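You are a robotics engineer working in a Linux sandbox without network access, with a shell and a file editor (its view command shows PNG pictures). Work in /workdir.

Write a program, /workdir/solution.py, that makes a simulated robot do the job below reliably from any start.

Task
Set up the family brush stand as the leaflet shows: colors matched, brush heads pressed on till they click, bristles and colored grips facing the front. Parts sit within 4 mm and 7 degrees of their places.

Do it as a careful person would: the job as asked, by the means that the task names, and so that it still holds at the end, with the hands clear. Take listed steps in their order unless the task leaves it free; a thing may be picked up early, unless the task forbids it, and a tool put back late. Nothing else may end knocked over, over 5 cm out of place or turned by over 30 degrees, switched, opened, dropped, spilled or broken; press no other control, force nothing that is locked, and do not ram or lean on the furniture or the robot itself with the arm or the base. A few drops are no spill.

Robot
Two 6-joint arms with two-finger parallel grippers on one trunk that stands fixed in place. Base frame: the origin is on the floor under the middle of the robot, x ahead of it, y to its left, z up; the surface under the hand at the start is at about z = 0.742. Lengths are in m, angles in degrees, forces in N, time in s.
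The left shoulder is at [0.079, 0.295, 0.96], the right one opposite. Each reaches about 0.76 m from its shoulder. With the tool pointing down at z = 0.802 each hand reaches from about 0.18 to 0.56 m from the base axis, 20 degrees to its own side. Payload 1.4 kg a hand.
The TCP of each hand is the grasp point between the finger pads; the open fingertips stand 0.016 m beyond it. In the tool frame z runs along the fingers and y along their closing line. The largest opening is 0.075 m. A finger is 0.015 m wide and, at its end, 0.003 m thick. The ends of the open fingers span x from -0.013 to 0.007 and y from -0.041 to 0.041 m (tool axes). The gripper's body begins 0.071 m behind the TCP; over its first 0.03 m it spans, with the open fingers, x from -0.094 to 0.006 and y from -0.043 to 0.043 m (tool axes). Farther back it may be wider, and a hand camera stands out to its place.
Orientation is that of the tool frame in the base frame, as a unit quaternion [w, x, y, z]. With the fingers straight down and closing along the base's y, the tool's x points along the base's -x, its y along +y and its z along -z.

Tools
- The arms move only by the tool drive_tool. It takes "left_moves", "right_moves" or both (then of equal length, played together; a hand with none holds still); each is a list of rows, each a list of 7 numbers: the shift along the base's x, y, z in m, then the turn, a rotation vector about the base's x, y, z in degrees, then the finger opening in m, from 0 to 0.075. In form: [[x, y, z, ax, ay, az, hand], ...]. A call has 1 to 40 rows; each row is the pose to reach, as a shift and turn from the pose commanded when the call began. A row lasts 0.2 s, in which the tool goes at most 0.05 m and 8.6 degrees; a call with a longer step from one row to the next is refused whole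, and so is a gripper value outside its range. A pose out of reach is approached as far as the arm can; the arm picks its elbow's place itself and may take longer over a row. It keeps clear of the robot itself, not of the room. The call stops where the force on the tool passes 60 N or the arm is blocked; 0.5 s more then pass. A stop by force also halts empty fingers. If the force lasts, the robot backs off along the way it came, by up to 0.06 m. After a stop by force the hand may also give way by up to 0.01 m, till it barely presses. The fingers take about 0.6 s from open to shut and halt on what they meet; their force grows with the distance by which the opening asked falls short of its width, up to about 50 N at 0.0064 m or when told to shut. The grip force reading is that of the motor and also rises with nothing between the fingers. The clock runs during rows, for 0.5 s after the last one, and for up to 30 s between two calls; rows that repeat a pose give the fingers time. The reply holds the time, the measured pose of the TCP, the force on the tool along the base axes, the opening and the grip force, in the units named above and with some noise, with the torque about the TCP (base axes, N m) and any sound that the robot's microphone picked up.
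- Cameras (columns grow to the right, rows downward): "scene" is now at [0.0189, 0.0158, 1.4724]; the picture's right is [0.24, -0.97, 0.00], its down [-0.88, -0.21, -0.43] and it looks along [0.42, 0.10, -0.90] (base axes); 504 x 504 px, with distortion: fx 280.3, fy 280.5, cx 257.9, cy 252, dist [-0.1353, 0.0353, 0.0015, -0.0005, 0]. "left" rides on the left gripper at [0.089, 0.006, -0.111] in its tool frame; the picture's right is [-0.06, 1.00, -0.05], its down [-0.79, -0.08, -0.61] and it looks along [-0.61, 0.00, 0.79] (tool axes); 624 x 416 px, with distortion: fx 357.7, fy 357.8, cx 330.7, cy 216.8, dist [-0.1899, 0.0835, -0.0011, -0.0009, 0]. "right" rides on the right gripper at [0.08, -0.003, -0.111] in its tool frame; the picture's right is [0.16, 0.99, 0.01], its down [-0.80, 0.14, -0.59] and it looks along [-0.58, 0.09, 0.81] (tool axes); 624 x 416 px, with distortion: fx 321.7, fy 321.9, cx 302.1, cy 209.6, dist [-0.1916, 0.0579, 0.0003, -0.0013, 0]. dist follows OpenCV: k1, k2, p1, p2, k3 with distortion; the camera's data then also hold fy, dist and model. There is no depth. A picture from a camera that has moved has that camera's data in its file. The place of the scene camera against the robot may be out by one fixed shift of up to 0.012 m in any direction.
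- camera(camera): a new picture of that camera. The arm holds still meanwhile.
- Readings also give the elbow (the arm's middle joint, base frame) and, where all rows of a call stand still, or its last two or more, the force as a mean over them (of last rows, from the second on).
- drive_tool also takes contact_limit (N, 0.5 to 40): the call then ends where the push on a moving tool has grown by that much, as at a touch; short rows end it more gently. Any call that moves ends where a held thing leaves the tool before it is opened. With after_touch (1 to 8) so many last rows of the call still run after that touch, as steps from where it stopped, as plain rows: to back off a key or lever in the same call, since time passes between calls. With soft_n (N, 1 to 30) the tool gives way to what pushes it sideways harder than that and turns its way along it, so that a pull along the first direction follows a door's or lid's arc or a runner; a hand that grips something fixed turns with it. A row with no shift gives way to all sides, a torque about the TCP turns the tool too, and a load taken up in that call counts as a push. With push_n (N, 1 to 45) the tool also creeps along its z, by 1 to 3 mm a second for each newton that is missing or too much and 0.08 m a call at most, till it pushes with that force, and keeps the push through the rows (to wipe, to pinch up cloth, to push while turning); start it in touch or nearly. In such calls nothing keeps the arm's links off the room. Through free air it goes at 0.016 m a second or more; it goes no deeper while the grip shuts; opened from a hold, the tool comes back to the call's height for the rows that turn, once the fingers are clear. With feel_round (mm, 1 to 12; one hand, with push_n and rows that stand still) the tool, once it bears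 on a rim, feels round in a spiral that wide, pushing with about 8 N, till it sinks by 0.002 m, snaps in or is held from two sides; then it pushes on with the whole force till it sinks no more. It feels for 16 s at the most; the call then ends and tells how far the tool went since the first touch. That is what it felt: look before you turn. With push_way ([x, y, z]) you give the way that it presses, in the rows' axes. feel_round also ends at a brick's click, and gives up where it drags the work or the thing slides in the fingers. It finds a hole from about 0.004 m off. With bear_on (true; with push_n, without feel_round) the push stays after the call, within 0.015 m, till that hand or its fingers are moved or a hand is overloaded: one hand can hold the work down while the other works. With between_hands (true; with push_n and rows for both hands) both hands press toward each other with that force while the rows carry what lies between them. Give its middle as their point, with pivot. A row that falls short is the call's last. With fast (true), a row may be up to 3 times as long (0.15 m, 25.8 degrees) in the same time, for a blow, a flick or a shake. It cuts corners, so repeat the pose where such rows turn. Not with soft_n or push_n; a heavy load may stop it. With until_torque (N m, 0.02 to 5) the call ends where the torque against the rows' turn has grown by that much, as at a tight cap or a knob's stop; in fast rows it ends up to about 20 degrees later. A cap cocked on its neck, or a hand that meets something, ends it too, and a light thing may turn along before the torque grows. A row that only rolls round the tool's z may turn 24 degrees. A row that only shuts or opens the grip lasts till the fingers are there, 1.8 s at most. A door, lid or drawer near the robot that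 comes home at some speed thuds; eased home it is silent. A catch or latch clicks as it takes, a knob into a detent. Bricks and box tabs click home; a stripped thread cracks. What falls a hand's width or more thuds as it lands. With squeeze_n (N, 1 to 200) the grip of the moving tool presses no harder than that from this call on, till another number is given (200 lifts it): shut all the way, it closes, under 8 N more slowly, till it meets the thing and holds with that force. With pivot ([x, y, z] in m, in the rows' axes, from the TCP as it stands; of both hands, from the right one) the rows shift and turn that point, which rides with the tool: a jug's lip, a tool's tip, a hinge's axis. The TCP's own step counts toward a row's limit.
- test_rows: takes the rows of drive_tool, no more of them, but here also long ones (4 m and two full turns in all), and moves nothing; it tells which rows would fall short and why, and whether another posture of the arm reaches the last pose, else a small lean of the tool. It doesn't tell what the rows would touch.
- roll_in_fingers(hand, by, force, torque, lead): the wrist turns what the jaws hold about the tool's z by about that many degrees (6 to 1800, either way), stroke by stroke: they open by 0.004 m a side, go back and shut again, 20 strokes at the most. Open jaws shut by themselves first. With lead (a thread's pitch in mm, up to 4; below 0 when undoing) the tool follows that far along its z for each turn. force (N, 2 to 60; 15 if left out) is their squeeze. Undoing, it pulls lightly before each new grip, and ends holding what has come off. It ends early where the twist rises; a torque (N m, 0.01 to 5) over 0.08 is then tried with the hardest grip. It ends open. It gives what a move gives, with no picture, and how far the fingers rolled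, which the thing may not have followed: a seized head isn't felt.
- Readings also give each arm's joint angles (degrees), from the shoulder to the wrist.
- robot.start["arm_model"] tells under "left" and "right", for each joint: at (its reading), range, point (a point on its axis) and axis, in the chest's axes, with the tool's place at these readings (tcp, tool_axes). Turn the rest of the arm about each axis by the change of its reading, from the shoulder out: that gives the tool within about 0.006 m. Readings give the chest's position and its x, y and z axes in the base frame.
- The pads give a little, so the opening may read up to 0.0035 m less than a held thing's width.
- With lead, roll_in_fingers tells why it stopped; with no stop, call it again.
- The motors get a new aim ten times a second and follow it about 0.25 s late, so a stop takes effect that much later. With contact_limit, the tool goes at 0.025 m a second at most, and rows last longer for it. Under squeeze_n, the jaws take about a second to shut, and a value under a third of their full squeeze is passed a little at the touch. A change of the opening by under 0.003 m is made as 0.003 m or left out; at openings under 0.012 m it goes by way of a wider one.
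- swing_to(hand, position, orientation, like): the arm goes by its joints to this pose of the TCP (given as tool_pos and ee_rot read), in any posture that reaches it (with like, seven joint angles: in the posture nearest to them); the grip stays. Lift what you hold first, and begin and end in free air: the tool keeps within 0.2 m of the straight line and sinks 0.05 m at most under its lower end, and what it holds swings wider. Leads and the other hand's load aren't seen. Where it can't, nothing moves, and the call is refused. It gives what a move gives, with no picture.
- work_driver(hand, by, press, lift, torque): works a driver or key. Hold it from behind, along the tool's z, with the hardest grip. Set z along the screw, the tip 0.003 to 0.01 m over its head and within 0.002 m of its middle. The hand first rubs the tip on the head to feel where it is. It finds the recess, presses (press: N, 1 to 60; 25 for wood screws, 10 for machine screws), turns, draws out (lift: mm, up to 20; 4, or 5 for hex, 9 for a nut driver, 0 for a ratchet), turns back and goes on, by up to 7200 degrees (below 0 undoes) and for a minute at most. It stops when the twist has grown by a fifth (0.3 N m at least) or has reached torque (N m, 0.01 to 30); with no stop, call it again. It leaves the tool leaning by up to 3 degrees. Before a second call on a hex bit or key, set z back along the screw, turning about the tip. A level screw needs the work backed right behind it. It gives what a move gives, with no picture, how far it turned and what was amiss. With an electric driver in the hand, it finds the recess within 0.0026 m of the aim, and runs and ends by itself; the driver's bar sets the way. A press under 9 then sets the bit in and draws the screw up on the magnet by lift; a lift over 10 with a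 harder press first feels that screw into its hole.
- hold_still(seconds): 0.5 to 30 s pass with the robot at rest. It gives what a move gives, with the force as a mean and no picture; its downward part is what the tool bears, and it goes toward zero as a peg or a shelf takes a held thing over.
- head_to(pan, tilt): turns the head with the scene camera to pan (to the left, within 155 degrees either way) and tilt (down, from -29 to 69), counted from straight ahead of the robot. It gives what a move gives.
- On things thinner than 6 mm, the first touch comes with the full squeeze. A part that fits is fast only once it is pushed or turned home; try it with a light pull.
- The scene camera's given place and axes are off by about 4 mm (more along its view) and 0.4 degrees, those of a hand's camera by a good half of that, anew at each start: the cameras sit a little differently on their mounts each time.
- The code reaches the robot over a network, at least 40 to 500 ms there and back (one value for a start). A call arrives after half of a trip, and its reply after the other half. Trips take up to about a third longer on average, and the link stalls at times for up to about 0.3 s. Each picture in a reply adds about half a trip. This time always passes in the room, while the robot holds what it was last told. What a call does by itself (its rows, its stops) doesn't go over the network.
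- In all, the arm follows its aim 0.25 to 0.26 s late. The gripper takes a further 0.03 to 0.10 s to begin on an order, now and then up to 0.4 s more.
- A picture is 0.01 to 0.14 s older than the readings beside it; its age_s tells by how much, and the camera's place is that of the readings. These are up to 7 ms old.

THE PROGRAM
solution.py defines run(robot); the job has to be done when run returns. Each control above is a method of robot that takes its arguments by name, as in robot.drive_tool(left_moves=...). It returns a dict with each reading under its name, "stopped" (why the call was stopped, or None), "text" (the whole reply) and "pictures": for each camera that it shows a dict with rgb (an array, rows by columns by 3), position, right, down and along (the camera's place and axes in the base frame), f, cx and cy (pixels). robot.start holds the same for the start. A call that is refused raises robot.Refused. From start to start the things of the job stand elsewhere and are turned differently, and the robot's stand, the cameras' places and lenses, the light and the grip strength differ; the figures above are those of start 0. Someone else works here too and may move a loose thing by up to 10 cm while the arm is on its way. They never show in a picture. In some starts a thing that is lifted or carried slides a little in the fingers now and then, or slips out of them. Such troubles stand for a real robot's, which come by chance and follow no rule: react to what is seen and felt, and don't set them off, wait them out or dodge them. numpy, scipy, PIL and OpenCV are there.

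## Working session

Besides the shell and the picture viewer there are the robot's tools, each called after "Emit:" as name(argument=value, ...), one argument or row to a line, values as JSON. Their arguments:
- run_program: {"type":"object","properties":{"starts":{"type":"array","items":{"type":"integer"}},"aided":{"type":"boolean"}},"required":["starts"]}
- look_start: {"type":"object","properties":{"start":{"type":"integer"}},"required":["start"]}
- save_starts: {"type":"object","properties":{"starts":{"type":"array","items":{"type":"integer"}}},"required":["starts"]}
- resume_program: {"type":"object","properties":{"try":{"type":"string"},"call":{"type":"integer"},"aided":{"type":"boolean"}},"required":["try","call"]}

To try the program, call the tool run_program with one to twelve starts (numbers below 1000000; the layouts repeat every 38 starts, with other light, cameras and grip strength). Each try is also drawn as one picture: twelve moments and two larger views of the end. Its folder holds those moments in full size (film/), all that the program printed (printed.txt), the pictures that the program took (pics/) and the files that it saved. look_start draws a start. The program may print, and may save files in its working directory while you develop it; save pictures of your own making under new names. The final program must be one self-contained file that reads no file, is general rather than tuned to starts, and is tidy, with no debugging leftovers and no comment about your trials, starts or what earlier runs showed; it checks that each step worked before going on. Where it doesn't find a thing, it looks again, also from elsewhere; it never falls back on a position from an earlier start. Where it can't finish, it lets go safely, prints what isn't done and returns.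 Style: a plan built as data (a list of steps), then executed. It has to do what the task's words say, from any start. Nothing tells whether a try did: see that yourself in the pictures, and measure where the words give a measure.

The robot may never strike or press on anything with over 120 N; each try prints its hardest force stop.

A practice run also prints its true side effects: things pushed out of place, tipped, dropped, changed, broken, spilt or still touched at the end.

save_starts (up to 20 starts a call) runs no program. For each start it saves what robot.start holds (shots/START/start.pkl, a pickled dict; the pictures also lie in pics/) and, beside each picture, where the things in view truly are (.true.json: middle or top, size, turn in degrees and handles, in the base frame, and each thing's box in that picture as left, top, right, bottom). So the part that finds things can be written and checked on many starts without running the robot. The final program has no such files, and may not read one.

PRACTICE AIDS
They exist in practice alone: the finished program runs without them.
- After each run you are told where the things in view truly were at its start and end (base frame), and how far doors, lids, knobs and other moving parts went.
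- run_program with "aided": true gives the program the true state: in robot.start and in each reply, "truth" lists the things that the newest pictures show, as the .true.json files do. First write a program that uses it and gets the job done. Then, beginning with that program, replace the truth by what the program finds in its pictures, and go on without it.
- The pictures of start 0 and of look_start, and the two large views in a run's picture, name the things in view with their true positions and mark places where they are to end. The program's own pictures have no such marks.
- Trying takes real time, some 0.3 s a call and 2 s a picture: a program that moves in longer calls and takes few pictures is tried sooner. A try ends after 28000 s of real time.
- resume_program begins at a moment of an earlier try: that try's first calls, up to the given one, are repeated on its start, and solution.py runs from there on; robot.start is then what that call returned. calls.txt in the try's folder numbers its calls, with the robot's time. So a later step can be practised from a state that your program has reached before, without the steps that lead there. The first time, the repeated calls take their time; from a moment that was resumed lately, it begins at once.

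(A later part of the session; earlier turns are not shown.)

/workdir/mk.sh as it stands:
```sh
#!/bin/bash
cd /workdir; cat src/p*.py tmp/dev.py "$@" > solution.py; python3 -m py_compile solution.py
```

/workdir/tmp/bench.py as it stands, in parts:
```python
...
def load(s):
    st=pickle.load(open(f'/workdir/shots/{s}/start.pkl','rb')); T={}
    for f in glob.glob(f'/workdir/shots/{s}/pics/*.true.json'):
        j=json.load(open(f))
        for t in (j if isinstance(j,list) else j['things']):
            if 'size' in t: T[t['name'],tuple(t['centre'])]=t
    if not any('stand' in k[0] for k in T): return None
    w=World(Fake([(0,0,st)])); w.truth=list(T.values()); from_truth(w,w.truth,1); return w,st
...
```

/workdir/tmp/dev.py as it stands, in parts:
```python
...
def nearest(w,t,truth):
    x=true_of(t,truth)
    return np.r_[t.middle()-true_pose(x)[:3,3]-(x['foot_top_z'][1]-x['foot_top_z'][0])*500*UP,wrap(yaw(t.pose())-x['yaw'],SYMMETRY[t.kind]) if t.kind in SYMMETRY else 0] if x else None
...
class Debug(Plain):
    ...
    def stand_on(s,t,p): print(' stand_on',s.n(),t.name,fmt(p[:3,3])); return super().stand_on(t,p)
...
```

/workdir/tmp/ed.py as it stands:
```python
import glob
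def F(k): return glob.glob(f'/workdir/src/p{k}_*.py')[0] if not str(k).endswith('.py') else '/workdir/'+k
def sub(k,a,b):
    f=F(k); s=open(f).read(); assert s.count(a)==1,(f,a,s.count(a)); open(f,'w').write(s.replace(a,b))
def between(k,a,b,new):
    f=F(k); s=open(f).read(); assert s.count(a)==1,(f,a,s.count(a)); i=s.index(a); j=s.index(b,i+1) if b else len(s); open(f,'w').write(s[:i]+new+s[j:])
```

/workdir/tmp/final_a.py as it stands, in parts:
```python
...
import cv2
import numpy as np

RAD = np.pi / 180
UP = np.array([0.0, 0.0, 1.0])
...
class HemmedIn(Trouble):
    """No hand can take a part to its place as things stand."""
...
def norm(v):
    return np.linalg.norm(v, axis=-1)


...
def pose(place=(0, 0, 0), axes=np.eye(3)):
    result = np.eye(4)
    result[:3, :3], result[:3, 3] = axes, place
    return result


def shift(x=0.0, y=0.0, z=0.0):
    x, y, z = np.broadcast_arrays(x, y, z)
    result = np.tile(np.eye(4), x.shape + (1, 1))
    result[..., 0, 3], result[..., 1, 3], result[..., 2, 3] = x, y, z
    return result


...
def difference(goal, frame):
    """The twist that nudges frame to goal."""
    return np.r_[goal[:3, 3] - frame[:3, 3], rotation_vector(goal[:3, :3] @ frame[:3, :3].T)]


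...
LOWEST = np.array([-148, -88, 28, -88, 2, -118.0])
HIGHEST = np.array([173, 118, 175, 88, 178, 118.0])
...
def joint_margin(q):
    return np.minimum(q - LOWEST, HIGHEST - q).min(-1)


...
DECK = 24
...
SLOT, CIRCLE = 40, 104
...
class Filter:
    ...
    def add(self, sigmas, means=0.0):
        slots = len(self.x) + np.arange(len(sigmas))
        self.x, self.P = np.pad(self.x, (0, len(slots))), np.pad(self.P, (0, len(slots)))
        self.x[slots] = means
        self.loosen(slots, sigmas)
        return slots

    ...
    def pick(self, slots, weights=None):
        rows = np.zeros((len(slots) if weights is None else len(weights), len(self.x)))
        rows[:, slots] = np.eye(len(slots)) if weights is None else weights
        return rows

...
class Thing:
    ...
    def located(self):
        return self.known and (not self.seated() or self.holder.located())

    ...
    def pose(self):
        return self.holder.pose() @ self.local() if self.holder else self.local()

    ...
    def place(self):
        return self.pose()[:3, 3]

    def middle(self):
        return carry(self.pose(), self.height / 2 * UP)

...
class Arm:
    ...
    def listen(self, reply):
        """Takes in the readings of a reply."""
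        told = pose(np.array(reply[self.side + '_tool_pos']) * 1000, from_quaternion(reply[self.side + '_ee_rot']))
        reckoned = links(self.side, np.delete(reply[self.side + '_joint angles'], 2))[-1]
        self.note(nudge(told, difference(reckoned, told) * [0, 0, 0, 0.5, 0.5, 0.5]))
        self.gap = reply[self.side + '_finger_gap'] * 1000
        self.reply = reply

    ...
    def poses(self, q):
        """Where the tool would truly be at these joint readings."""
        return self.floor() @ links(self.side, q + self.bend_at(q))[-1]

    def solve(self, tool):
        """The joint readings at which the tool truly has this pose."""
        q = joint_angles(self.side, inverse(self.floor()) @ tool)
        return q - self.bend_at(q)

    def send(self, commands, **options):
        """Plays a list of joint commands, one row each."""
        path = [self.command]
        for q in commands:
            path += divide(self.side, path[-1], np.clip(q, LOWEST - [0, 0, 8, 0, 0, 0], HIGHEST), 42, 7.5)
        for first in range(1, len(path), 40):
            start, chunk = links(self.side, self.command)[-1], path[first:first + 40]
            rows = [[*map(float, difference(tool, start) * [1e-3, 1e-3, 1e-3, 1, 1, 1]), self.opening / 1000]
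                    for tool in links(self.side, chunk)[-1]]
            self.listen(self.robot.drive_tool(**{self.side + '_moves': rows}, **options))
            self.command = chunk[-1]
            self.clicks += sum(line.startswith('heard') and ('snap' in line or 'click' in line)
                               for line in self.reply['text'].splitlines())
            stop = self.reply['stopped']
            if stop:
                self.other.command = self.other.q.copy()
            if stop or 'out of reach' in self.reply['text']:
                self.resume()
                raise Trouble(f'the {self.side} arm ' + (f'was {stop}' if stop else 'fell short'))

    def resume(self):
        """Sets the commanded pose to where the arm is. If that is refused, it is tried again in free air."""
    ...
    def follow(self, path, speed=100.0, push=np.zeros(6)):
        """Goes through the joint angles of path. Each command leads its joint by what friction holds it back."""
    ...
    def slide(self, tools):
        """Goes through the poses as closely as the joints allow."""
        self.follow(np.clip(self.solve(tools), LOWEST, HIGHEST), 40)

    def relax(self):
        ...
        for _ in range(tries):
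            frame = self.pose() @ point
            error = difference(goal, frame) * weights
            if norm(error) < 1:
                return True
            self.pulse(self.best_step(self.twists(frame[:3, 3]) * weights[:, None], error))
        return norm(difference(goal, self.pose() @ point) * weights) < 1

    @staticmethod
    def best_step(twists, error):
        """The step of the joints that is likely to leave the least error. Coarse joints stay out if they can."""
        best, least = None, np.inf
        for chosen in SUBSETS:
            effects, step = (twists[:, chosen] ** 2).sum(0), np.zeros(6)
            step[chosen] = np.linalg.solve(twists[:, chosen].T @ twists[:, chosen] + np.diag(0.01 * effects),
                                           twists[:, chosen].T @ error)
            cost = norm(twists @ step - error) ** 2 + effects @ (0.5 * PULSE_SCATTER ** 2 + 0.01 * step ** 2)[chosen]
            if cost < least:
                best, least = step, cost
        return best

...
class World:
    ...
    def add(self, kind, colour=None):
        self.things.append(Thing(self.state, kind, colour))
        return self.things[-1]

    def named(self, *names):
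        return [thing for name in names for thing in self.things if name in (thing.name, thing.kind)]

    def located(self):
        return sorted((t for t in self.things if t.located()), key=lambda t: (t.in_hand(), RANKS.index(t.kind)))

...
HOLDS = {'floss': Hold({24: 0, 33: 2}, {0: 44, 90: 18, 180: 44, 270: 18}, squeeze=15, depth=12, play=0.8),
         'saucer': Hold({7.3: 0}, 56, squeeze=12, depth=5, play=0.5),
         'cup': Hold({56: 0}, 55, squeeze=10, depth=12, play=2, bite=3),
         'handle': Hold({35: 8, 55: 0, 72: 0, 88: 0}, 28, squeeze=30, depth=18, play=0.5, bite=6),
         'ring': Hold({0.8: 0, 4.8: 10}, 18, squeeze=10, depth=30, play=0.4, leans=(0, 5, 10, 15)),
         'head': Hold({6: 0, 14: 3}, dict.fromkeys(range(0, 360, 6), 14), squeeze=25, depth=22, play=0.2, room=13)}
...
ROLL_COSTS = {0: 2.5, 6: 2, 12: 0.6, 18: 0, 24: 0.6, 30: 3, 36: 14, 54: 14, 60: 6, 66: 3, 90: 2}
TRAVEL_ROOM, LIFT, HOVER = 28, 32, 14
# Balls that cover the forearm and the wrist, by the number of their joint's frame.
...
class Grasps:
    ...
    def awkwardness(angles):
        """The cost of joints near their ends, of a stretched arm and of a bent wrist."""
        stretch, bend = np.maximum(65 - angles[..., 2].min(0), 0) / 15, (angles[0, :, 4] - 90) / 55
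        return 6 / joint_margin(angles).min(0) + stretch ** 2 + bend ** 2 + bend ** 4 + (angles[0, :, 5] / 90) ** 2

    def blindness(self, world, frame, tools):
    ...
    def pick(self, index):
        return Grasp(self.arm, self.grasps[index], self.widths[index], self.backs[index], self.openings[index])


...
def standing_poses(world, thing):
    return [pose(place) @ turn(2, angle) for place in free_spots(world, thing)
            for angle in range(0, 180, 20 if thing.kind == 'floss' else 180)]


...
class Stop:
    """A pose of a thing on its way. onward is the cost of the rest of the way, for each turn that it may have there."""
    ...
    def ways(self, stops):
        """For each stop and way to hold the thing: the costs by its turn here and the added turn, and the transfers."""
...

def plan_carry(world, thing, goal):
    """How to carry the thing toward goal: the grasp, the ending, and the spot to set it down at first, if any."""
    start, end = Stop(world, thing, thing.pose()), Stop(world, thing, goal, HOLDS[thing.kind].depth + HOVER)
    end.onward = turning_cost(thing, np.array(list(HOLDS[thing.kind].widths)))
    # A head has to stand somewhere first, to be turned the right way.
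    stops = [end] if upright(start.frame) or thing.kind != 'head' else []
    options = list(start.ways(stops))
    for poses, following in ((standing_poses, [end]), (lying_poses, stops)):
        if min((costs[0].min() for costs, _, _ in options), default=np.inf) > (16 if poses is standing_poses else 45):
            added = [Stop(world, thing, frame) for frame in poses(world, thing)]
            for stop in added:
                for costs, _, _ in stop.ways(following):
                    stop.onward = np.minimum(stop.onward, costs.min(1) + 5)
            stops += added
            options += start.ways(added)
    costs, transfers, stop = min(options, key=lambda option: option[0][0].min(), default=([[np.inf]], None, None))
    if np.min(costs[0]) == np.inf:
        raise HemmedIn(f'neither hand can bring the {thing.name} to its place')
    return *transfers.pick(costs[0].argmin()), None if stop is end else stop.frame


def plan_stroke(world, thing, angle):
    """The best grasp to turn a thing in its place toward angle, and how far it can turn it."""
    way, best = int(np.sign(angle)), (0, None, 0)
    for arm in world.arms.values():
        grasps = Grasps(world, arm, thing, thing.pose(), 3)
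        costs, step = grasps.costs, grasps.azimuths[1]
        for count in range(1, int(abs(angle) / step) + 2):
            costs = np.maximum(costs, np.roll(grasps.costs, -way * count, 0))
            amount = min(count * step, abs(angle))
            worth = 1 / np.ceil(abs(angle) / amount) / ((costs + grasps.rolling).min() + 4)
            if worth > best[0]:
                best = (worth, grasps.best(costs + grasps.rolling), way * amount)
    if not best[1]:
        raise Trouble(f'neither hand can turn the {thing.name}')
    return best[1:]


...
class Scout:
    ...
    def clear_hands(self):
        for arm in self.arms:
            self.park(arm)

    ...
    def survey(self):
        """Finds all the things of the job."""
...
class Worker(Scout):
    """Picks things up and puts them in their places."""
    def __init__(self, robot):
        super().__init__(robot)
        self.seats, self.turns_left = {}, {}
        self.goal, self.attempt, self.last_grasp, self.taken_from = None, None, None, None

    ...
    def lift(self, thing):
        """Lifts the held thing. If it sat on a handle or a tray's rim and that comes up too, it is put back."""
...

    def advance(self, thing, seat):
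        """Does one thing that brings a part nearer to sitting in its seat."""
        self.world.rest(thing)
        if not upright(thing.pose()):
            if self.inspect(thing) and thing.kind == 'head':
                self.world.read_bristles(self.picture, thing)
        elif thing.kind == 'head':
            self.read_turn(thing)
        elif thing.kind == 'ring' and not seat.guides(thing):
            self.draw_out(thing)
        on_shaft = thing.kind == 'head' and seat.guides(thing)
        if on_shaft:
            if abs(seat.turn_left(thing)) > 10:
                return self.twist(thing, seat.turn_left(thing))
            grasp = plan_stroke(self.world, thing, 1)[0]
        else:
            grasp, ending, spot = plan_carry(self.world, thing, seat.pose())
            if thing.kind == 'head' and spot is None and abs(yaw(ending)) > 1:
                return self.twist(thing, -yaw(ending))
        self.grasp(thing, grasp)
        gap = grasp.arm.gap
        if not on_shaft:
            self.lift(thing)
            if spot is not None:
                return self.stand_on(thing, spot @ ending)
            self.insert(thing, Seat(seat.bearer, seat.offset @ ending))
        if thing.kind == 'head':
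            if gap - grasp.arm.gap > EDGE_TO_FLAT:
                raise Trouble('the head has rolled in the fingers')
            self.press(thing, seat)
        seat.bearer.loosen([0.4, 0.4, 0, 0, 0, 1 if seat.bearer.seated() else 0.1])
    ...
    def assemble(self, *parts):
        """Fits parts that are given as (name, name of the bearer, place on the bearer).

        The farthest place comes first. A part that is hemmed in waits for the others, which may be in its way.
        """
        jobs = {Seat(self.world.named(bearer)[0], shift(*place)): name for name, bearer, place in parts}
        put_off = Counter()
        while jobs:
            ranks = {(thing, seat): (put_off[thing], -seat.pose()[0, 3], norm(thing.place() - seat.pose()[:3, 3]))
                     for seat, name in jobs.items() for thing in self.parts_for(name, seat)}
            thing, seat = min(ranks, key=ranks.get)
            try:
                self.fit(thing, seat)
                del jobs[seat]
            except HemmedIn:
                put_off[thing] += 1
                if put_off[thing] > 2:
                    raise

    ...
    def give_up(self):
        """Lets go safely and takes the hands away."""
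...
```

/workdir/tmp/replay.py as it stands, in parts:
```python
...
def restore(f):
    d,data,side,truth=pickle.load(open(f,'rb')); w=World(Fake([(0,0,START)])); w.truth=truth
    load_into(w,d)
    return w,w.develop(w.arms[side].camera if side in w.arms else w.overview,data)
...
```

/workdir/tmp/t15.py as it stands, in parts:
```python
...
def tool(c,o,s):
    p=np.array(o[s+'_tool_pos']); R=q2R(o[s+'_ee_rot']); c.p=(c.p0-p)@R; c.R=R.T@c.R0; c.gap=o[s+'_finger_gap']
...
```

```bash
cd /workdir && cp -r src src_v12 && cat > tmp/e.py <<'EOF'
from ed import *
sub('1',"import numpy as np\n","import numpy as np\nfrom scipy.optimize import least_squares\n")
sub('6','''        self.follow(np.clip(self.solve(tools), LOWEST, HIGHEST), 40)
''','''        self.follow([self.nearest(tool) for tool in tools], 40)
''')
sub('6','''    def send(self, commands, **options):
''','''    def nearest(self, tool):
        """The joint readings within their ranges that bring the tool nearest to this pose."""
        q = self.solve(tool)
        if joint_margin(q) > 0:
            return q
        return least_squares(lambda angles: difference(tool, self.poses(angles)), np.clip(self.q, LOWEST, HIGHEST),
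                             bounds=(LOWEST, HIGHEST), diff_step=1e-3).x

    def send(self, commands, **options):
''')
sub('6','''    @staticmethod
    def best_step(twists, error):
''','''    def best_step(self, twists, error):
''')
sub('6','''        best, least = None, np.inf
''','''        best, least = np.zeros(6), np.inf
''')
sub('6','''            if cost < least:
''','''            if cost < least and joint_margin(self.q + step) >= min(joint_margin(self.q), -2):
''')
sub('8','''        return 6 / joint_margin(angles).min(0) + stretch ** 2 + bend ** 2 + bend ** 4 + (angles[0, :, 5] / 90) ** 2
''','''        return (6 / joint_margin(angles).min(0) + stretch ** 2 + 14 * np.maximum(stretch - 1.5, 0) ** 2
                + bend ** 2 + bend ** 4 + (angles[0, :, 5] / 90) ** 2)
''')
sub('8','''def plan_stroke(world, thing, angle):
''','''def plan_room(world, thing):
    """For a part that is hemmed in: its nearest loose neighbour, how to hold that, and where to stand it."""
    gaps = {other: norm((other.place() - thing.middle())[:2]) - other.radius for other in world.located()
            if other is not thing and other.kind in ('cup', 'handle', 'head') and not other.holder}
    for other in sorted((other for other in gaps if gaps[other] < ELBOW_ROOM), key=gaps.get):
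        stops = [Stop(world, other, frame) for frame in standing_poses(world, other)
                 if norm(frame[:3, 3] - thing.middle()) > 1.3 * ELBOW_ROOM + other.radius]
        for stop in stops:
            stop.onward = np.zeros(len(HOLDS[other.kind].widths))
        with suppress(HemmedIn):
            grasp, ending, stop = cheapest(other, Stop(world, other, other.pose()).ways(stops))
            return other, grasp, stop.frame @ ending
    raise HemmedIn(f'there is no way to make room for the {thing.name}')


def plan_stroke(world, thing, angle):
''')
sub('8','''    costs, transfers, stop = min(options, key=lambda option: option[0][0].min(), default=([[np.inf]], None, None))
    if np.min(costs[0]) == np.inf:
        raise HemmedIn(f'neither hand can bring the {thing.name} to its place')
    return *transfers.pick(costs[0].argmin()), None if stop is end else stop.frame
''','''    grasp, ending, stop = cheapest(thing, options)
    return grasp, ending, None if stop is end else stop.frame
''')
sub('8','''def plan_carry(world, thing, goal):
''','''def cheapest(thing, ways):
    """The grasp, the ending and the stop of the way that costs least."""
    costs, transfers, stop = min(ways, key=lambda way: way[0][0].min(), default=([[np.inf]], None, None))
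    if np.min(costs[0]) == np.inf:
        raise HemmedIn(f'neither hand can bring the {thing.name} to its place')
    return *transfers.pick(costs[0].argmin()), stop


def plan_carry(world, thing, goal):
''')
sub('8','TRAVEL_ROOM, LIFT, HOVER = 28, 32, 14','TRAVEL_ROOM, ELBOW_ROOM, LIFT, HOVER = 28, 100, 32, 14')
sub('9','''    def advance(self, thing, seat):
''','''    def make_room(self, thing):
        """Stands a neighbour of the thing out of the way."""
        other, grasp, spot = plan_room(self.world, thing)
        self.grasp(other, grasp)
        self.lift(other)
        self.stand_on(other, spot)

    def advance(self, thing, seat):
''')
sub('9','''            grasp, ending, spot = plan_carry(self.world, thing, seat.pose())
''','''            try:
                grasp, ending, spot = plan_carry(self.world, thing, seat.pose())
            except HemmedIn:
                if not self.put_off[thing]:
                    raise
                return self.make_room(thing)
''')
sub('9',"        self.seats, self.turns_left = {}, {}\n","        self.seats, self.turns_left, self.put_off = {}, {}, Counter()\n")
sub('9',"        put_off = Counter()\n","")
sub('9',"(thing, seat): (put_off[thing],","(thing, seat): (self.put_off[thing],")
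sub('9','''                put_off[thing] += 1
                if put_off[thing] > 2:
''','''                self.put_off[thing] += 1
                if self.put_off[thing] > 2:
''')
EOF
cd tmp && python3 e.py && cd .. && awk 'length>120{print FILENAME": "FNR}' src/*.py; cat tmp/lib.py | head -30; cat tmp/dev.py; cat tmp/x2.py tmp/x1.py
```

```text
import glob
for f in sorted(glob.glob('/workdir/src/p*.py'))+['/workdir/tmp/dev.py']: exec(compile(open(f).read(),f,'exec'))

import sys, pickle, time, traceback
np.set_printoptions(precision=2, suppress=True, linewidth=220)
class Spy:
    def __init__(s, robot):
        s.r=robot; s.start=dict(robot.start); s.now=[]; s.t=0
        if len(s.start.get('pictures',{}))<3: s.start['pictures']=pickle.load(open('/workdir/shots/0/start.pkl','rb'))['pictures']
        s.Refused=robot.Refused; s.log=[('start',{},robot.start)]; s.keep(robot.start); s.last=None
    def keep(s,o):
        s.now=o.get('truth',[]); s.t=o.get('time_s',s.t)
    def __getattr__(s,name):
        def call(**kw):
            o=s.last=getattr(s.r,name)(**kw); s.log.append((name,kw,{**o,'pictures':list(o.get('pictures',()))})); s.keep(o)
            for l in o['text'].splitlines():
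                if any(k in l.lower() for k in('sound','click','thud','heard','slip','microphone')): print('   ##',len(s.log)-1,l[:200])
            if o.get('stopped'): print('   ## stopped',len(s.log)-1,o['stopped'])
            return o
        return call
    def dump(s): pickle.dump(s.log,open('calls.pkl','wb'))
KIND={'stand':'stand','tray':'tray','handle':'handle','head':'head','ring':'ring','saucer':'saucer','cup':'cup','box':'floss'}
def true_of(t,truth):
    c=[x for x in truth if 'size' in x and KIND.get(x['name'].split()[-1])==t.kind and (not t.colour or x['name'].startswith(t.colour))]
    return min(c,key=lambda x:norm(true_pose(x)[:3,3]-t.place())) if c and t.base is not None else None
def nearest(w,t,truth):
    x=true_of(t,truth)
    return np.r_[t.middle()-true_pose(x)[:3,3]-(x['foot_top_z'][1]-x['foot_top_z'][0])*500*UP,wrap(yaw(t.pose())-x['yaw'],SYMMETRY[t.kind]) if t.kind in SYMMETRY else 0] if x else None
def true_pose(t):
    k=KIND.get(t['name'].split()[-1]); T=pose(np.r_[t['centre'][:2],t['foot_top_z'][0]]*1000)@turn(2,t['yaw'])
    return T@shift(0,1.5) if k=='head' else T
def from_truth(w,truth,noise=3):
    for t in truth:
        k=KIND.get(t['name'].split()[-1])
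        if not k or 'size' not in t: continue
        c=t['name'].split()[0]; th=w.add(k,c if c in COLOURS else None); T=true_pose(t); th.true=t
        lv=0.03 if k in('stand','tray') else 0.2
        th.put(T,[noise,noise,20,lv,lv,2])
        z0=[x for x in truth if 'stand' in x['name']][0]['foot_top_z'][0]
        w.state.x[w.table_slot]=z0*1000
        w.rest(th)
def overlay(w,pic,matches,name=None,S=2):
    im=cv2.resize(pic.rgb[...,::-1].astype(np.uint8),None,fx=S,fy=S,interpolation=cv2.INTER_CUBIC)
    cs,_=cv2.findContours(cv2.resize(pic.blocked,None,fx=S,fy=S).astype(np.uint8),cv2.RETR_LIST,cv2.CHAIN_APPROX_SIMPLE); cv2.drawContours(im,cs,-1,(0,255,255),1)
    for t,m in matches.items():
        if hasattr(m,'outline'):
            for u in m.outline.lay(m.view)[0]: cv2.circle(im,tuple(int(k) for k in ((u+.5)*S-.5)*8),8,(255,0,255) if m.good else (0,0,255),-1,cv2.LINE_AA,3)
    if pic.camera.arm: im=im[::-1,::-1].copy()
    if name: cv2.putText(im,name,(5,25),0,0.8,(0,255,255),2); cv2.imwrite(name+'.jpg',im,[1,80])
    return im
def brief(ms): return ' '.join(f"{t.name.replace(' ','')}{'' if m.good else '!'}({m.count},{m.quality:.2f},{m.score:.2f},{m.surprise:.0f})" for t,m in ms.items())
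def fmt(v): return '['+' '.join(f'{x:.1f}' for x in v)+']' if v is not None else '-'
Plain=Worker
class Debug(Plain):
    def __init__(s,robot):
        global K; K=s
        sys.stdout=open('out.txt','w',buffering=1); s.spy=Spy(robot); s.focus=[]; s.seat=None; s.seen={}; super().__init__(s.spy); w=s.world
        shoot,find,widely=w.shoot,w.find,w.rematch
        def shoot2(cam):
            snap=snapshot(w,s); p=shoot(cam); pickle.dump((snap,s.spy.last['pictures'][cam.name],cam.name,s.spy.now),open(f's{s.n():03d}.pkl','wb'))
            for x in s.spy.now:
                if 'size' in x and x['name']!='brush head': s.seen[x['name']]=x
                elif 'size' in x: s.seen[tuple(np.round(np.array(x['centre'])*40))]=x
            return p
        def find2(p,t,*a,**k):
            m=find(p,t,*a,**k)
            if m: print('   found',s.n(),t.name,f'{m.merit:.2f}',fmt(t.place()),fmt(nearest(w,t,s.spy.now)))
            return m
        def widely2(p,t,m,*a):
            r=widely(p,t,m,*a)
            if r is not m and t.kind!='tray': print('    wide',t.name,f'{m.merit:.2f},{m.surprise:.0f}->{r.merit:.2f}',fmt(difference(r.view,r.start)))
            return r
        w.shoot,w.find,w.rematch=shoot2,find2,widely2
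    def n(s): return len(s.spy.log)-1
    def look(s,arm):
        ms=super().look(arm); f=[t for t in s.focus if t.base is not None]
        print('   ',s.n(),arm.side[0],brief({t:m for t,m in ms.items() if t in f or not m.good and m.share>.5 and m.count>30 and t.kind!='tray'}),*[fmt(nearest(s.world,t,s.spy.now)) for t in f],s.rel())
        return ms
    def rel(s):
        if len(s.focus)<2: return ''
        t,b=s.focus; r='est'+fmt(difference(t.pose(),s.seat.pose())); x,y=true_of(t,s.spy.now),true_of(b,s.spy.now)
        if x and y: r+=' true'+fmt(difference(true_pose(x),true_pose(y)@s.seat.offset)[[0,1,2,5]])+f" tilt {x['tilt']},{y['tilt']}"
        return r
    def survey(s):
        super().survey(); print('SURVEY',s.n(),*[f"{t.name.replace(' ','')}{t.seen}{fmt(nearest(s.world,t,list(s.seen.values())))}" for t in s.world.things])
    def grasp(s,t,g):
        s.focus=[t]; print(' grasp',s.n(),t.name,g.arm.side,'pitch',round(np.arccos(-g.tool[2,2])/RAD),'z',round(g.tool[2,3]),'q',fmt(g.arm.solve(t.pose()@g.tool)),f'doubt {t.doubt():.1f}'); super().grasp(t,g)
        print('   gap',round(g.arm.gap,1),'in hand',fmt(difference(inverse(t.local()),g.tool)))
    def insert(s,t,seat):
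        s.focus=[t,seat.bearer]; s.seat=seat; print(' insert',s.n(),t.name,f'ending {yaw(seat.offset):.0f},{tilt(seat.offset):.0f}'); return super().insert(t,seat)
    def sink(s,t,seat,h,*a,**k):
        r=super().sink(t,seat,h,*a,**k)
        if not r: print('  BLOCKED',s.n(),t.name,f'{seat.height(t):.1f} for {h}')
        return r
    def reach(s,t,g):
        if not g.width: s.focus=[t]; print(' hook',s.n(),t.name,g.arm.side,round(np.arccos(-g.tool[2,2])/RAD))
        return super().reach(t,g)
    def twist(s,t,a): print(' twist',s.n(),t.name,round(a,1)); return super().twist(t,a)
    def stand_on(s,t,p): print(' stand_on',s.n(),t.name,fmt(p[:3,3])); return super().stand_on(t,p)
    def inspect(s,t,*a,**k):
        s.focus=[t]; print('  inspect',t.name,f'doubt {t.doubt():.1f}'); return super().inspect(t,*a,**k)
    def work_on(s,t,seat):
        try: r=super().work_on(t,seat)
        except Trouble as e: print('TROUBLE',s.n(),e,[f.name for f in traceback.extract_tb(e.__traceback__)][1:]); raise
        if r: s.focus=[t,seat.bearer]; s.seat=seat; print('DONE',s.n(),f'{s.spy.t:.0f}s',t.name,s.rel()); s.focus=[]
        return r
Worker=Debug; plain_run=run
def run(robot):
    try:
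        if 'SNAP' in globals():
            Worker(robot); load_into(K.world,pickle.load(open('/workdir/runs/'+SNAP+'.pkl','rb'))[0],K)
        globals().get('experiment',plain_run)(robot)
    except Exception: traceback.print_exc(file=sys.stdout); raise
    finally: K.spy.dump()

def plain(o): return {k:(v.copy() if isinstance(v,np.ndarray) else v) for k,v in vars(o).items() if isinstance(v,(np.ndarray,int,float,str,bool,np.number,np.bool_)) or v is None}
def snapshot(w,k=None):
    d=dict(state=plain(w.state),w=plain(w),ov=plain(w.overview),arms={s:(plain(a),plain(a.camera)) for s,a in w.arms.items()},things=[(plain(t),t.holder and (t.holder.side if isinstance(t.holder,Arm) else w.things.index(t.holder)),len(t.solids)) for t in w.things])
    if k: d['seats']={w.things.index(t):(w.things.index(s.bearer),s.offset) for t,s in k.seats.items()}; d['parked']=[a.side for a in k.parked]; g=k.last_grasp; d['grasp']=g and (g.arm.side,g.tool,g.width,g.back,g.opening)
    return d
def load_into(w,d,k=None):
    for p,h,*n in d['things']:
        t=w.add(p['kind'],p['colour']); t.known=True; vars(t).update({k:v for k,v in p.items() if k not in('radius','height')})
        if t.kind=='tray' and n and n[0]>1: t.set_shape(fittings('handle' if n[0]==4 else 'head')+shape('tray',None))
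    vars(w.state).update(d['state']); vars(w).update(d['w']); vars(w.overview).update(d['ov'])
    for s,(a,c) in d['arms'].items(): vars(w.arms[s]).update(a); vars(w.arms[s].camera).update(c)
    for t,(p,h,*_) in zip(w.things,d['things']):
        if h in w.arms: t.holder=w.arms[h]; t.holder.held=t
        elif h is not None: t.holder=w.things[h]
    if k:
        k.seats={w.things[t]:Seat(w.things[b],o) for t,(b,o) in d['seats'].items()}; k.parked={w.arms[s] for s in d['parked']}; g=d['grasp']; k.last_grasp=g and Grasp(w.arms[g[0]],*(*g[1:],g[2]+16)[:4])
del PLAN[2:-1]
def experiment(robot):
    for a in K.arms: a.listen(robot.start); a.command=a.q.copy(); a.resume()
    K.last_grasp=None
    K.assemble(*[(f'{c} ring', f'{c} handle', (0, 0, SHOULDER)) for c in ('blue','green')])
    K.assemble(*[('head', f'{c} handle', (0, 0, COLLAR)) for c in COLOURS])
    K.clear_hands()
```

```bash
cd /workdir && ls runs | tail -16; ls runs/066_start2851; sed -n 1,70p runs/066_start2851/calls.txt | cut -c1-150; wc -l runs/066_start2851/calls.txt
```

```text
064_start143
065_start165
066_start1493
066_start1647
066_start1712
066_start1905
066_start2538
066_start2851
066_start3337
066_start3643
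066_start3835
066_start4845
066_start608
066_start840
067_start2851
067_start3835
calls.txt
film
film.png
pics
printed.txt
solution.py
1 2.9 s drive_tool
2 5.3 s drive_tool
3 6.5 s head_to
4 6.6 s camera
5 20.9 s drive_tool
6 21.0 s camera
7 24.4 s drive_tool
8 24.4 s camera
9 30.2 s drive_tool
10 30.3 s camera
11 34.3 s drive_tool
12 34.4 s camera
13 37.5 s drive_tool
14 37.6 s camera
15 41.5 s drive_tool
16 41.6 s camera
17 45.7 s drive_tool
18 50.9 s drive_tool
19 51.0 s camera
20 54.2 s drive_tool
21 54.3 s camera
22 61.1 s drive_tool
23 61.2 s camera
24 65.6 s drive_tool
25 65.7 s camera
26 69.2 s drive_tool
27 69.3 s camera
28 73.5 s drive_tool
29 74.9 s drive_tool
30 78.3 s drive_tool
31 78.5 s camera
32 81.5 s drive_tool
33 81.6 s camera
34 84.1 s drive_tool
35 84.2 s camera
36 86.1 s drive_tool
37 88.1 s drive_tool
38 88.2 s camera
39 91.4 s drive_tool
40 91.5 s camera
41 97.8 s drive_tool
42 98.6 s swing_to
43 99.4 s drive_tool
44 100.6 s drive_tool
45 103.2 s drive_tool
46 103.3 s camera
47 105.7 s drive_tool
48 109.1 s drive_tool
49 109.2 s camera
50 114.7 s drive_tool
51 114.8 s camera
52 119.1 s drive_tool
53 119.2 s camera
54 122.5 s drive_tool
55 122.5 s camera
56 144.7 s drive_tool
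57 144.7 s camera
58 168.2 s drive_tool
59 168.3 s camera
60 188.9 s drive_tool
61 189.0 s camera
62 211.2 s drive_tool
63 211.3 s camera
64 232.0 s drive_tool
65 232.1 s camera
66 252.8 s drive_tool
67 252.9 s camera
68 273.5 s drive_tool
69 273.6 s camera
70 295.4 s drive_tool
70 runs/066_start2851/calls.txt
```

```bash
cd /workdir && grep -n "class Camera" -A45 src/p5_filter.py; ls runs/066_start2851/pics | head; ls shots | wc -l
```

```text
143:class Camera:
144-    """A camera on a hand, or the scene camera if arm is None."""
145-
146-    def __init__(self, state, name, data, arm=None):
147-        self.state, self.name, self.arm = state, name, arm
148-        given, self.scope = Picture(data, self).given, data['cy'] / data['fy']
149-        self.mount = inverse(arm.read) @ given if arm else given
150-        self.floor = np.array([5e-4, 5e-4, 4e-3, 0.15, 0.15, 0.15]) * (1 if arm else 3)
151-        self.slots = state.add([1.8, 1.8, 2.4, 0.2, 0.2, 0.2] if arm else [8, 8, 8, 0.6, 0.6, 0.6])
152-        self.shake = [0.15, 0.15, 0.15, 0.04, 0.04, 0.04] if arm else [1, 1, 1, 0.1, 0.1, 0.1]
153-        self.jitter, self.finger_views = state.add(self.shake), 0
154-
155-    def receive(self, data):
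156-        picture = Picture(data, self)
157-        self.state.fade(self.jitter, self.shake)
158-        if self.arm:
159-            self.arm.note(picture.given @ inverse(self.mount))
160-        else:
161-            self.mount = picture.given
162-        return picture
163-
164-    def block_fingers(self, picture):
165-        for corners in self.finger_pieces():
166-            pixels = picture.project(carry(inverse(self.local()), corners))
167-            cv2.fillConvexPoly(picture.blocked, cv2.convexHull(np.round(pixels).astype(np.int32)), 1)
168-        picture.blocked, picture.maps = cv2.dilate(picture.blocked, np.ones((5, 5))), {}
169-
170-    def finger_pieces(self):
171-        half = self.arm.gap / 2
172-        for side in (1, -1):
173-            for piece in zip(FINGER, FINGER[1:]):
174-                yield np.array([(x, side * (half + y), z) for z, back, thick in piece
175-                                for x in (FINGER_FRONT, back) for y in (0, thick)])
176-        yield np.array([(x, y, z) for x in (8, -90) for y in (-half - 24, half + 24, 42, -42) for z in (-69, -95)])
177-
178-    def local(self):
179-        return nudge(self.mount, self.state.x[self.slots])
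180-
181-    def pose(self):
182-        frame = self.arm.pose() @ self.local() if self.arm else self.local()
183-        return frame @ nudge(np.eye(4), self.state.x[self.jitter])
184-
185-    def rows(self):
186-        shaken = self.state.pick(self.jitter, both(self.pose()))
187-        if not self.arm:
188-            return shaken + self.state.pick(self.slots)
000_left.json
000_left.png
000_right.json
000_right.png
000_scene.json
000_scene.png
005_scene.json
005_scene.png
008_left.json
008_left.png
104
```

Emit:
save_starts(
  starts=[2851],
)

```text
shots/2851: start.pkl, pics/000_scene.true.json, pics/000_right.true.json, pics/000_left.true.json
```

```bash
cd /workdir/tmp && cat > z10.py <<'EOF'
from replay import *
w,p=restore('/workdir/runs/067_start3835/s033.pkl'); t=w.named('floss')[0]; goal=w.named('stand')[0].pose()@shift(SLOT,0,DECK)
t0=time.time(); g,e,s=plan_carry(w,t,goal); print(g.arm.side,np.arccos(-g.tool[2,2])/RAD,s if s is None else s[:3,3],time.time()-t0)
print(g.arm.solve(goal@e@g.tool))
t0=time.time(); o,g2,s=plan_room(w,t); print(o.name,g2.arm.side,s[:3,3],o.place(),t.place(),time.time()-t0)
a=g.arm; q=a.solve(goal@e@g.tool); q[2]=18; a.q=q; T=a.poses(q)
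t0=time.time()
for z in (8,16,24,32):
    n=a.nearest(shift(z=z)@T); print(n,difference(a.poses(n),T),difference(a.poses(np.clip(a.solve(shift(z=z)@T),LOWEST,HIGHEST)),T))
print(time.time()-t0)
q=np.array([0,20,90,87,90,0.]); a.q=q; T=a.poses(q)
for z in (8,16,24,32,60):
    n=a.nearest(shift(z=z)@T); print(n,difference(a.poses(n),T),difference(a.poses(np.clip(a.solve(shift(z=z)@T),LOWEST,HIGHEST)),T))
EOF
python3 z10.py
```

```text
left 30.000000000000004 None 0.15489459037780762
[ 19.93  61.94  52.7   38.08 100.09  19.15]
cup left [530.   250.   739.22] [437.44 377.57 743.24] [399.34 498.9  743.23] 4.287357807159424
[ 19.91  56.64  28.    31.61 100.    18.97] [-0.39  0.14  7.79 -0.47 -1.66 -0.16] [-21.41   8.48 -93.57   4.67  13.09   0.11]
[19.9  56.05 28.   31.29 99.95 18.87] [-0.58  0.22 15.68 -0.71 -2.52 -0.24] [-23.7    9.31 -87.02   4.67  13.09   0.11]
[19.89 55.46 28.   30.95 99.9  18.78] [-0.79  0.29 23.56 -0.95 -3.4  -0.32] [-26.05  10.15 -80.6    4.67  13.09   0.11]
[19.88 54.89 28.   30.57 99.85 18.68] [-0.99  0.37 31.43 -1.2  -4.3  -0.4 ] [-28.43  11.01 -74.3    4.66  13.09   0.11]
0.10166263580322266
[-0.   19.12 89.08 88.   90.    0.  ] [-0.07 -0.    7.8   0.01 -0.8   0.  ] [ 2.94  0.02  6.61  0.   -0.77 -0.  ]
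[-0.   17.34 89.   88.   90.01  0.01] [-0.21 -0.   15.34  0.02 -2.66  0.01] [ 9.85  0.06 11.51  0.01 -2.54 -0.  ]
[-0.   15.6  88.85 88.   90.01  0.02] [-0.32 -0.01 22.86  0.04 -4.54  0.02] [16.91  0.09 16.59  0.02 -4.33 -0.  ]
[-0.   13.92 88.64 88.   90.01  0.03] [-0.4  -0.01 30.38  0.05 -6.42  0.03] [24.14  0.13 21.87  0.03 -6.14 -0.01]
[-0.    8.45 87.43 88.   90.02  0.06] [ -0.48  -0.01  56.69   0.1  -13.08   0.05] [ 50.87   0.28  41.97   0.07 -12.68  -0.01]
```

```bash
cd /workdir && cat > tmp/x3.py <<'EOF'
class Wrap:
    def __init__(s,r): s.r=r; s.start=pickle.load(open('/workdir/shots/2851/start.pkl','rb')); s.Refused=r.Refused
    def __getattr__(s,n): return getattr(s.r,n)
def experiment(robot):
    Worker(Wrap(robot))
    now=robot.hold_still(seconds=0.5)
    for a in K.arms: a.listen(now); a.command=a.q.copy(); a.opening=min(a.gap,75); a.resume()
    w=K.world; add=w.add
    def add2(kind,colour=None):
        t=add(kind,colour)
        if kind=='floss': t.base=shift(400,300,742)
        return t
    w.add=add2
    try:
        K.survey()
        K.assemble(('floss','stand',(SLOT,0,DECK)))
        K.clear_hands()
    except Trouble as e:
        print('STOPPED',e); K.give_up()
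EOF
./mk.sh tmp/x3.py
```

```text
(no output)
```

Emit:
resume_program(
  try="066_start2851",
  call=49,
  aided=true,
)

```text
start 2851: the program ran to its end; ended at 590 s after 139 calls; force stops 0; side effects: none; picture: runs/069_start2851/film.png
truly, at the start (base frame, m): family brush stand middle [0.565, 0.154, 0.755], turned -89.0 degrees; pink toothbrush handle middle [0.506, 0.475, 0.822], turned -59.0 degrees; pink ring middle [0.481, -0.152, 0.742], turned -152.0 degrees; blue toothbrush handle middle [0.515, 0.416, 0.822], turned -123.0 degrees; blue ring middle [0.489, -0.09, 0.742], turned -52.0 degrees; green ring middle [0.493, -0.248, 0.742], turned -63.0 degrees; floss box middle [0.421, 0.442, 0.761], turned -123.0 degrees; gray drip saucer middle [0.428, -0.16, 0.746], turned 7.0 degrees; yellow rinsing cup middle [0.408, 0.385, 0.778], turned 22.0 degrees; brush head middle [0.545, -0.121, 0.779], turned -97.0 degrees; brush head middle [0.538, -0.181, 0.779], turned -64.0 degrees; brush head middle [0.524, -0.228, 0.775], turned -109.0 degrees; handle tray middle [0.451, 0.406, 0.742], turned -81.0 degrees; brush head tray middle [0.475, -0.173, 0.746], turned -97.0 degrees
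truly, at the end (base frame, m): family brush stand middle [0.565, 0.154, 0.755], turned -89.0 degrees; pink toothbrush handle middle [0.362, 0.132, 0.818], turned -158.0 degrees; pink ring middle [0.481, -0.152, 0.742], turned -152.0 degrees; blue toothbrush handle middle [0.393, 0.25, 0.818], turned 166.0 degrees; blue ring middle [0.489, -0.09, 0.742], turned -52.0 degrees; green toothbrush handle middle [0.525, 0.357, 0.822], turned -24.0 degrees; green ring middle [0.493, -0.248, 0.742], turned -63.0 degrees; floss box middle [0.467, 0.488, 0.752], turned -81.0 degrees; gray drip saucer middle [0.428, -0.16, 0.746], turned 7.0 degrees; yellow rinsing cup middle [0.393, -0.003, 0.774], turned -46.0 degrees; brush head middle [0.545, -0.121, 0.779], turned -97.0 degrees; brush head middle [0.538, -0.181, 0.779], turned -64.0 degrees; brush head middle [0.524, -0.228, 0.775], turned -109.0 degrees; handle tray middle [0.451, 0.406, 0.742], turned -81.0 degrees; brush head tray middle [0.475, -0.173, 0.746], turned -97.0 degrees
```

```bash
cd /workdir; cut -c1-220 runs/069_start2851/out.txt | tail -90
```

```text
    15 l  
    17 l  
    19 l  
    22 r  
    24 r  
   found 24 saucer 1.89 [428.4 -159.9 744.4] [0.4 0.1 5.9 0.0]
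   found 24 pink ring 2.51 [481.0 -153.0 744.3] [-0.0 -1.0 6.4 0.0]
   found 24 blue ring 2.19 [489.3 -90.2 744.2] [0.3 -0.2 6.3 0.0]
   found 24 green ring 2.51 [492.8 -248.9 744.2] [-0.2 -0.9 6.3 0.0]
   found 24 head 1.73 [525.2 -229.6 745.4] [-0.3 -1.2 7.2 2.3]
    26 r  
   found 26 head 1.79 [550.3 -118.8 746.1] [3.8 2.4 3.8 7.9]
    28 r  
   found 28 head 1.68 [545.5 -182.7 745.6] [6.1 -2.4 3.3 -5.3]
    30 r  
    32 r  
SURVEY 32 leaflet0- stand5[1.1 0.0 5.6 0.1] tray5[1.0 -0.5 5.6 0.4] tray3[0.7 0.6 5.6 0.3] cup6[0.4 -0.1 5.4 0.0] floss5[0.0 1.1 5.4 -35.0] saucer5[1.2 -0.2 5.2 0.0] head5[0.9 -0.7 5.5 0.7] head4[1.5 -0.1 5.5 4.5] head3[
  inspect floss doubt 0.4
    35 l floss(84,1.00,1.64,1) [0.1 1.1 5.4 -35.0] 
TROUBLE 35 neither hand can bring the floss to its place ['work_on', 'advance', 'plan_carry', 'cheapest']
  inspect floss doubt 0.3
    37 l floss(95,1.00,1.66,1) [0.2 1.2 5.4 -34.9] 
TROUBLE 37 neither hand can bring the floss to its place ['work_on', 'advance', 'plan_carry', 'cheapest']
  inspect floss doubt 0.3
    39 l floss(95,1.00,1.67,1) [0.3 1.1 5.4 -34.9] 
TROUBLE 39 neither hand can bring the floss to its place ['work_on', 'advance', 'plan_carry', 'cheapest']
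  inspect floss doubt 0.2
    41 l floss(84,1.00,1.64,0) [0.3 1.1 5.4 -34.9] 
 grasp 41 pink handle left pitch 20 z 103 q [-19.1 44.9 73.0 48.4 107.7 45.3] doubt 0.5
    44 l pinkhandle(255,0.88,1.59,1) [-0.1 0.8 5.6 -0.0] 
    46 l pinkhandle(318,0.88,1.50,2) [-0.2 0.8 5.6 0.0] 
    48 l pinkhandle(353,0.89,1.41,0) [-0.3 0.8 5.6 0.0] 
    51 l pinkhandle(287,0.85,1.49,0) [0.4 0.3 5.8 0.9] 
   gap 26.9 in hand [-0.1 0.1 0.0 -0.4 -0.2 0.7]
    53 l pinkhandle(321,0.83,1.47,0) [-0.6 0.6 5.7 1.0] 
 stand_on 53 pink handle [365.0 130.0 739.7]
    55 l pinkhandle(321,0.76,1.36,0) [1.1 -0.8 5.4 0.7] 
    57 l pinkhandle(321,0.75,1.32,0) [1.3 -0.6 5.6 0.6] 
    60 l pinkhandle(321,0.77,1.30,0) [1.1 -1.0 5.3 0.5] 
    62 l pinkhandle(321,0.74,1.28,0) [1.0 -1.0 5.6 0.5] 
    66 l pinkhandle(251,0.83,1.49,1) [1.3 -1.1 5.3 0.0] 
  inspect floss doubt 0.2
    69 l floss(84,1.00,1.70,1) [0.1 1.0 5.5 -34.6] 
 grasp 69 blue handle left pitch 20 z 103 q [-11.7 43.0 76.4 47.5 108.3 48.2] doubt 0.4
    72 l bluehandle(232,0.86,1.30,0) [0.5 0.5 5.6 -0.5] 
    74 l bluehandle(289,0.80,1.31,1) [0.4 0.5 5.6 -0.5] 
    76 l bluehandle(320,0.89,1.32,1) [0.5 0.5 5.6 -0.5] 
    79 l bluehandle(254,0.86,1.51,1) [0.5 0.9 5.6 -1.0] 
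   gap 26.9 in hand [0.7 0.0 -0.4 -0.1 0.6 0.7]
    81 l bluehandle(290,0.81,1.44,0) [0.0 -0.3 5.4 -1.1] 
 stand_on 81 blue handle [395.0 250.0 739.7]
    83 l bluehandle(290,0.79,1.09,0) [0.8 0.0 5.8 -0.8] 
    85 l bluehandle(290,0.83,1.10,0) [0.5 -0.0 5.5 -0.7] 
    91 l bluehandle(290,0.83,1.08,0) [1.0 0.0 5.4 -1.1] 
    93 l bluehandle(290,0.82,1.05,2) [0.4 -0.2 5.7 -1.1] 
    97 l bluehandle(222,0.78,0.95,1) [0.5 0.1 5.2 -1.1] 
  inspect floss doubt 0.2
    100 l floss(94,0.98,1.68,2) [-0.1 0.7 5.5 -34.6] 
 grasp 100 cup left pitch 20 z 71 q [-12.6 21.4 120.4 17.9 93.1 -0.1] doubt 4.8
    103 l cup(207,0.90,1.12,3) [-0.3 -0.6 5.9 0.0] 
    105 l cup(234,0.90,1.11,2) [-0.4 -0.6 5.9 0.0] 
    107 l cup(258,0.79,1.07,3) [-0.3 -0.6 5.9 0.0] 
    110 l cup(192,0.68,1.00,1) [-0.0 -1.2 5.8 0.0] 
   gap 53.4 in hand [-0.1 0.6 -0.1 -0.4 -0.7 0.3]
    112 l cup(191,0.63,1.11,0) [-0.3 -0.4 5.9 0.0] 
 stand_on 112 cup [395.0 -5.0 739.8]
    114 l cup(190,0.74,1.19,11) [0.8 -1.3 5.7 0.0] 
    116 l cup(191,0.59,1.36,10) [0.8 -1.5 6.1 0.0] 
    118 l cup(190,0.65,1.34,5) [0.4 -1.5 6.0 0.0] 
    120 l cup(190,0.72,1.30,4) [0.1 -1.8 6.1 0.0] 
    124 l cup(208,0.86,1.46,1) [0.2 -0.7 6.8 0.0] 
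  inspect floss doubt 0.1
    127 l floss(91,1.00,1.65,3) [0.1 0.6 5.5 -34.6] 
TROUBLE 127 there is no way to make room for the floss ['work_on', 'advance', 'make_room', 'plan_room']
  inspect floss doubt 0.1
    129 l floss(99,0.80,1.69,1) [0.1 0.5 5.5 -34.6] 
TROUBLE 129 there is no way to make room for the floss ['work_on', 'advance', 'make_room', 'plan_room']
  inspect floss doubt 0.1
    131 l floss(97,0.99,1.70,2) [0.1 0.6 5.5 -34.6] 
TROUBLE 131 there is no way to make room for the floss ['work_on', 'advance', 'make_room', 'plan_room']
  inspect floss doubt 0.1
    133 l floss(94,1.00,1.67,2) [0.1 0.7 5.5 -34.6] 
TROUBLE 133 there is no way to make room for the floss ['work_on', 'advance', 'make_room', 'plan_room']
  inspect floss doubt 0.1
    135 l floss(93,0.99,1.70,3) [0.1 0.6 5.5 -34.6] 
TROUBLE 135 there is no way to make room for the floss ['work_on', 'advance', 'make_room', 'plan_room']
  inspect floss doubt 0.1
    137 l floss(94,1.00,1.69,1) [0.2 0.6 5.5 -34.6] 
TROUBLE 137 there is no way to make room for the floss ['work_on', 'advance', 'make_room', 'plan_room']
STOPPED there is no way to make room for the floss
```

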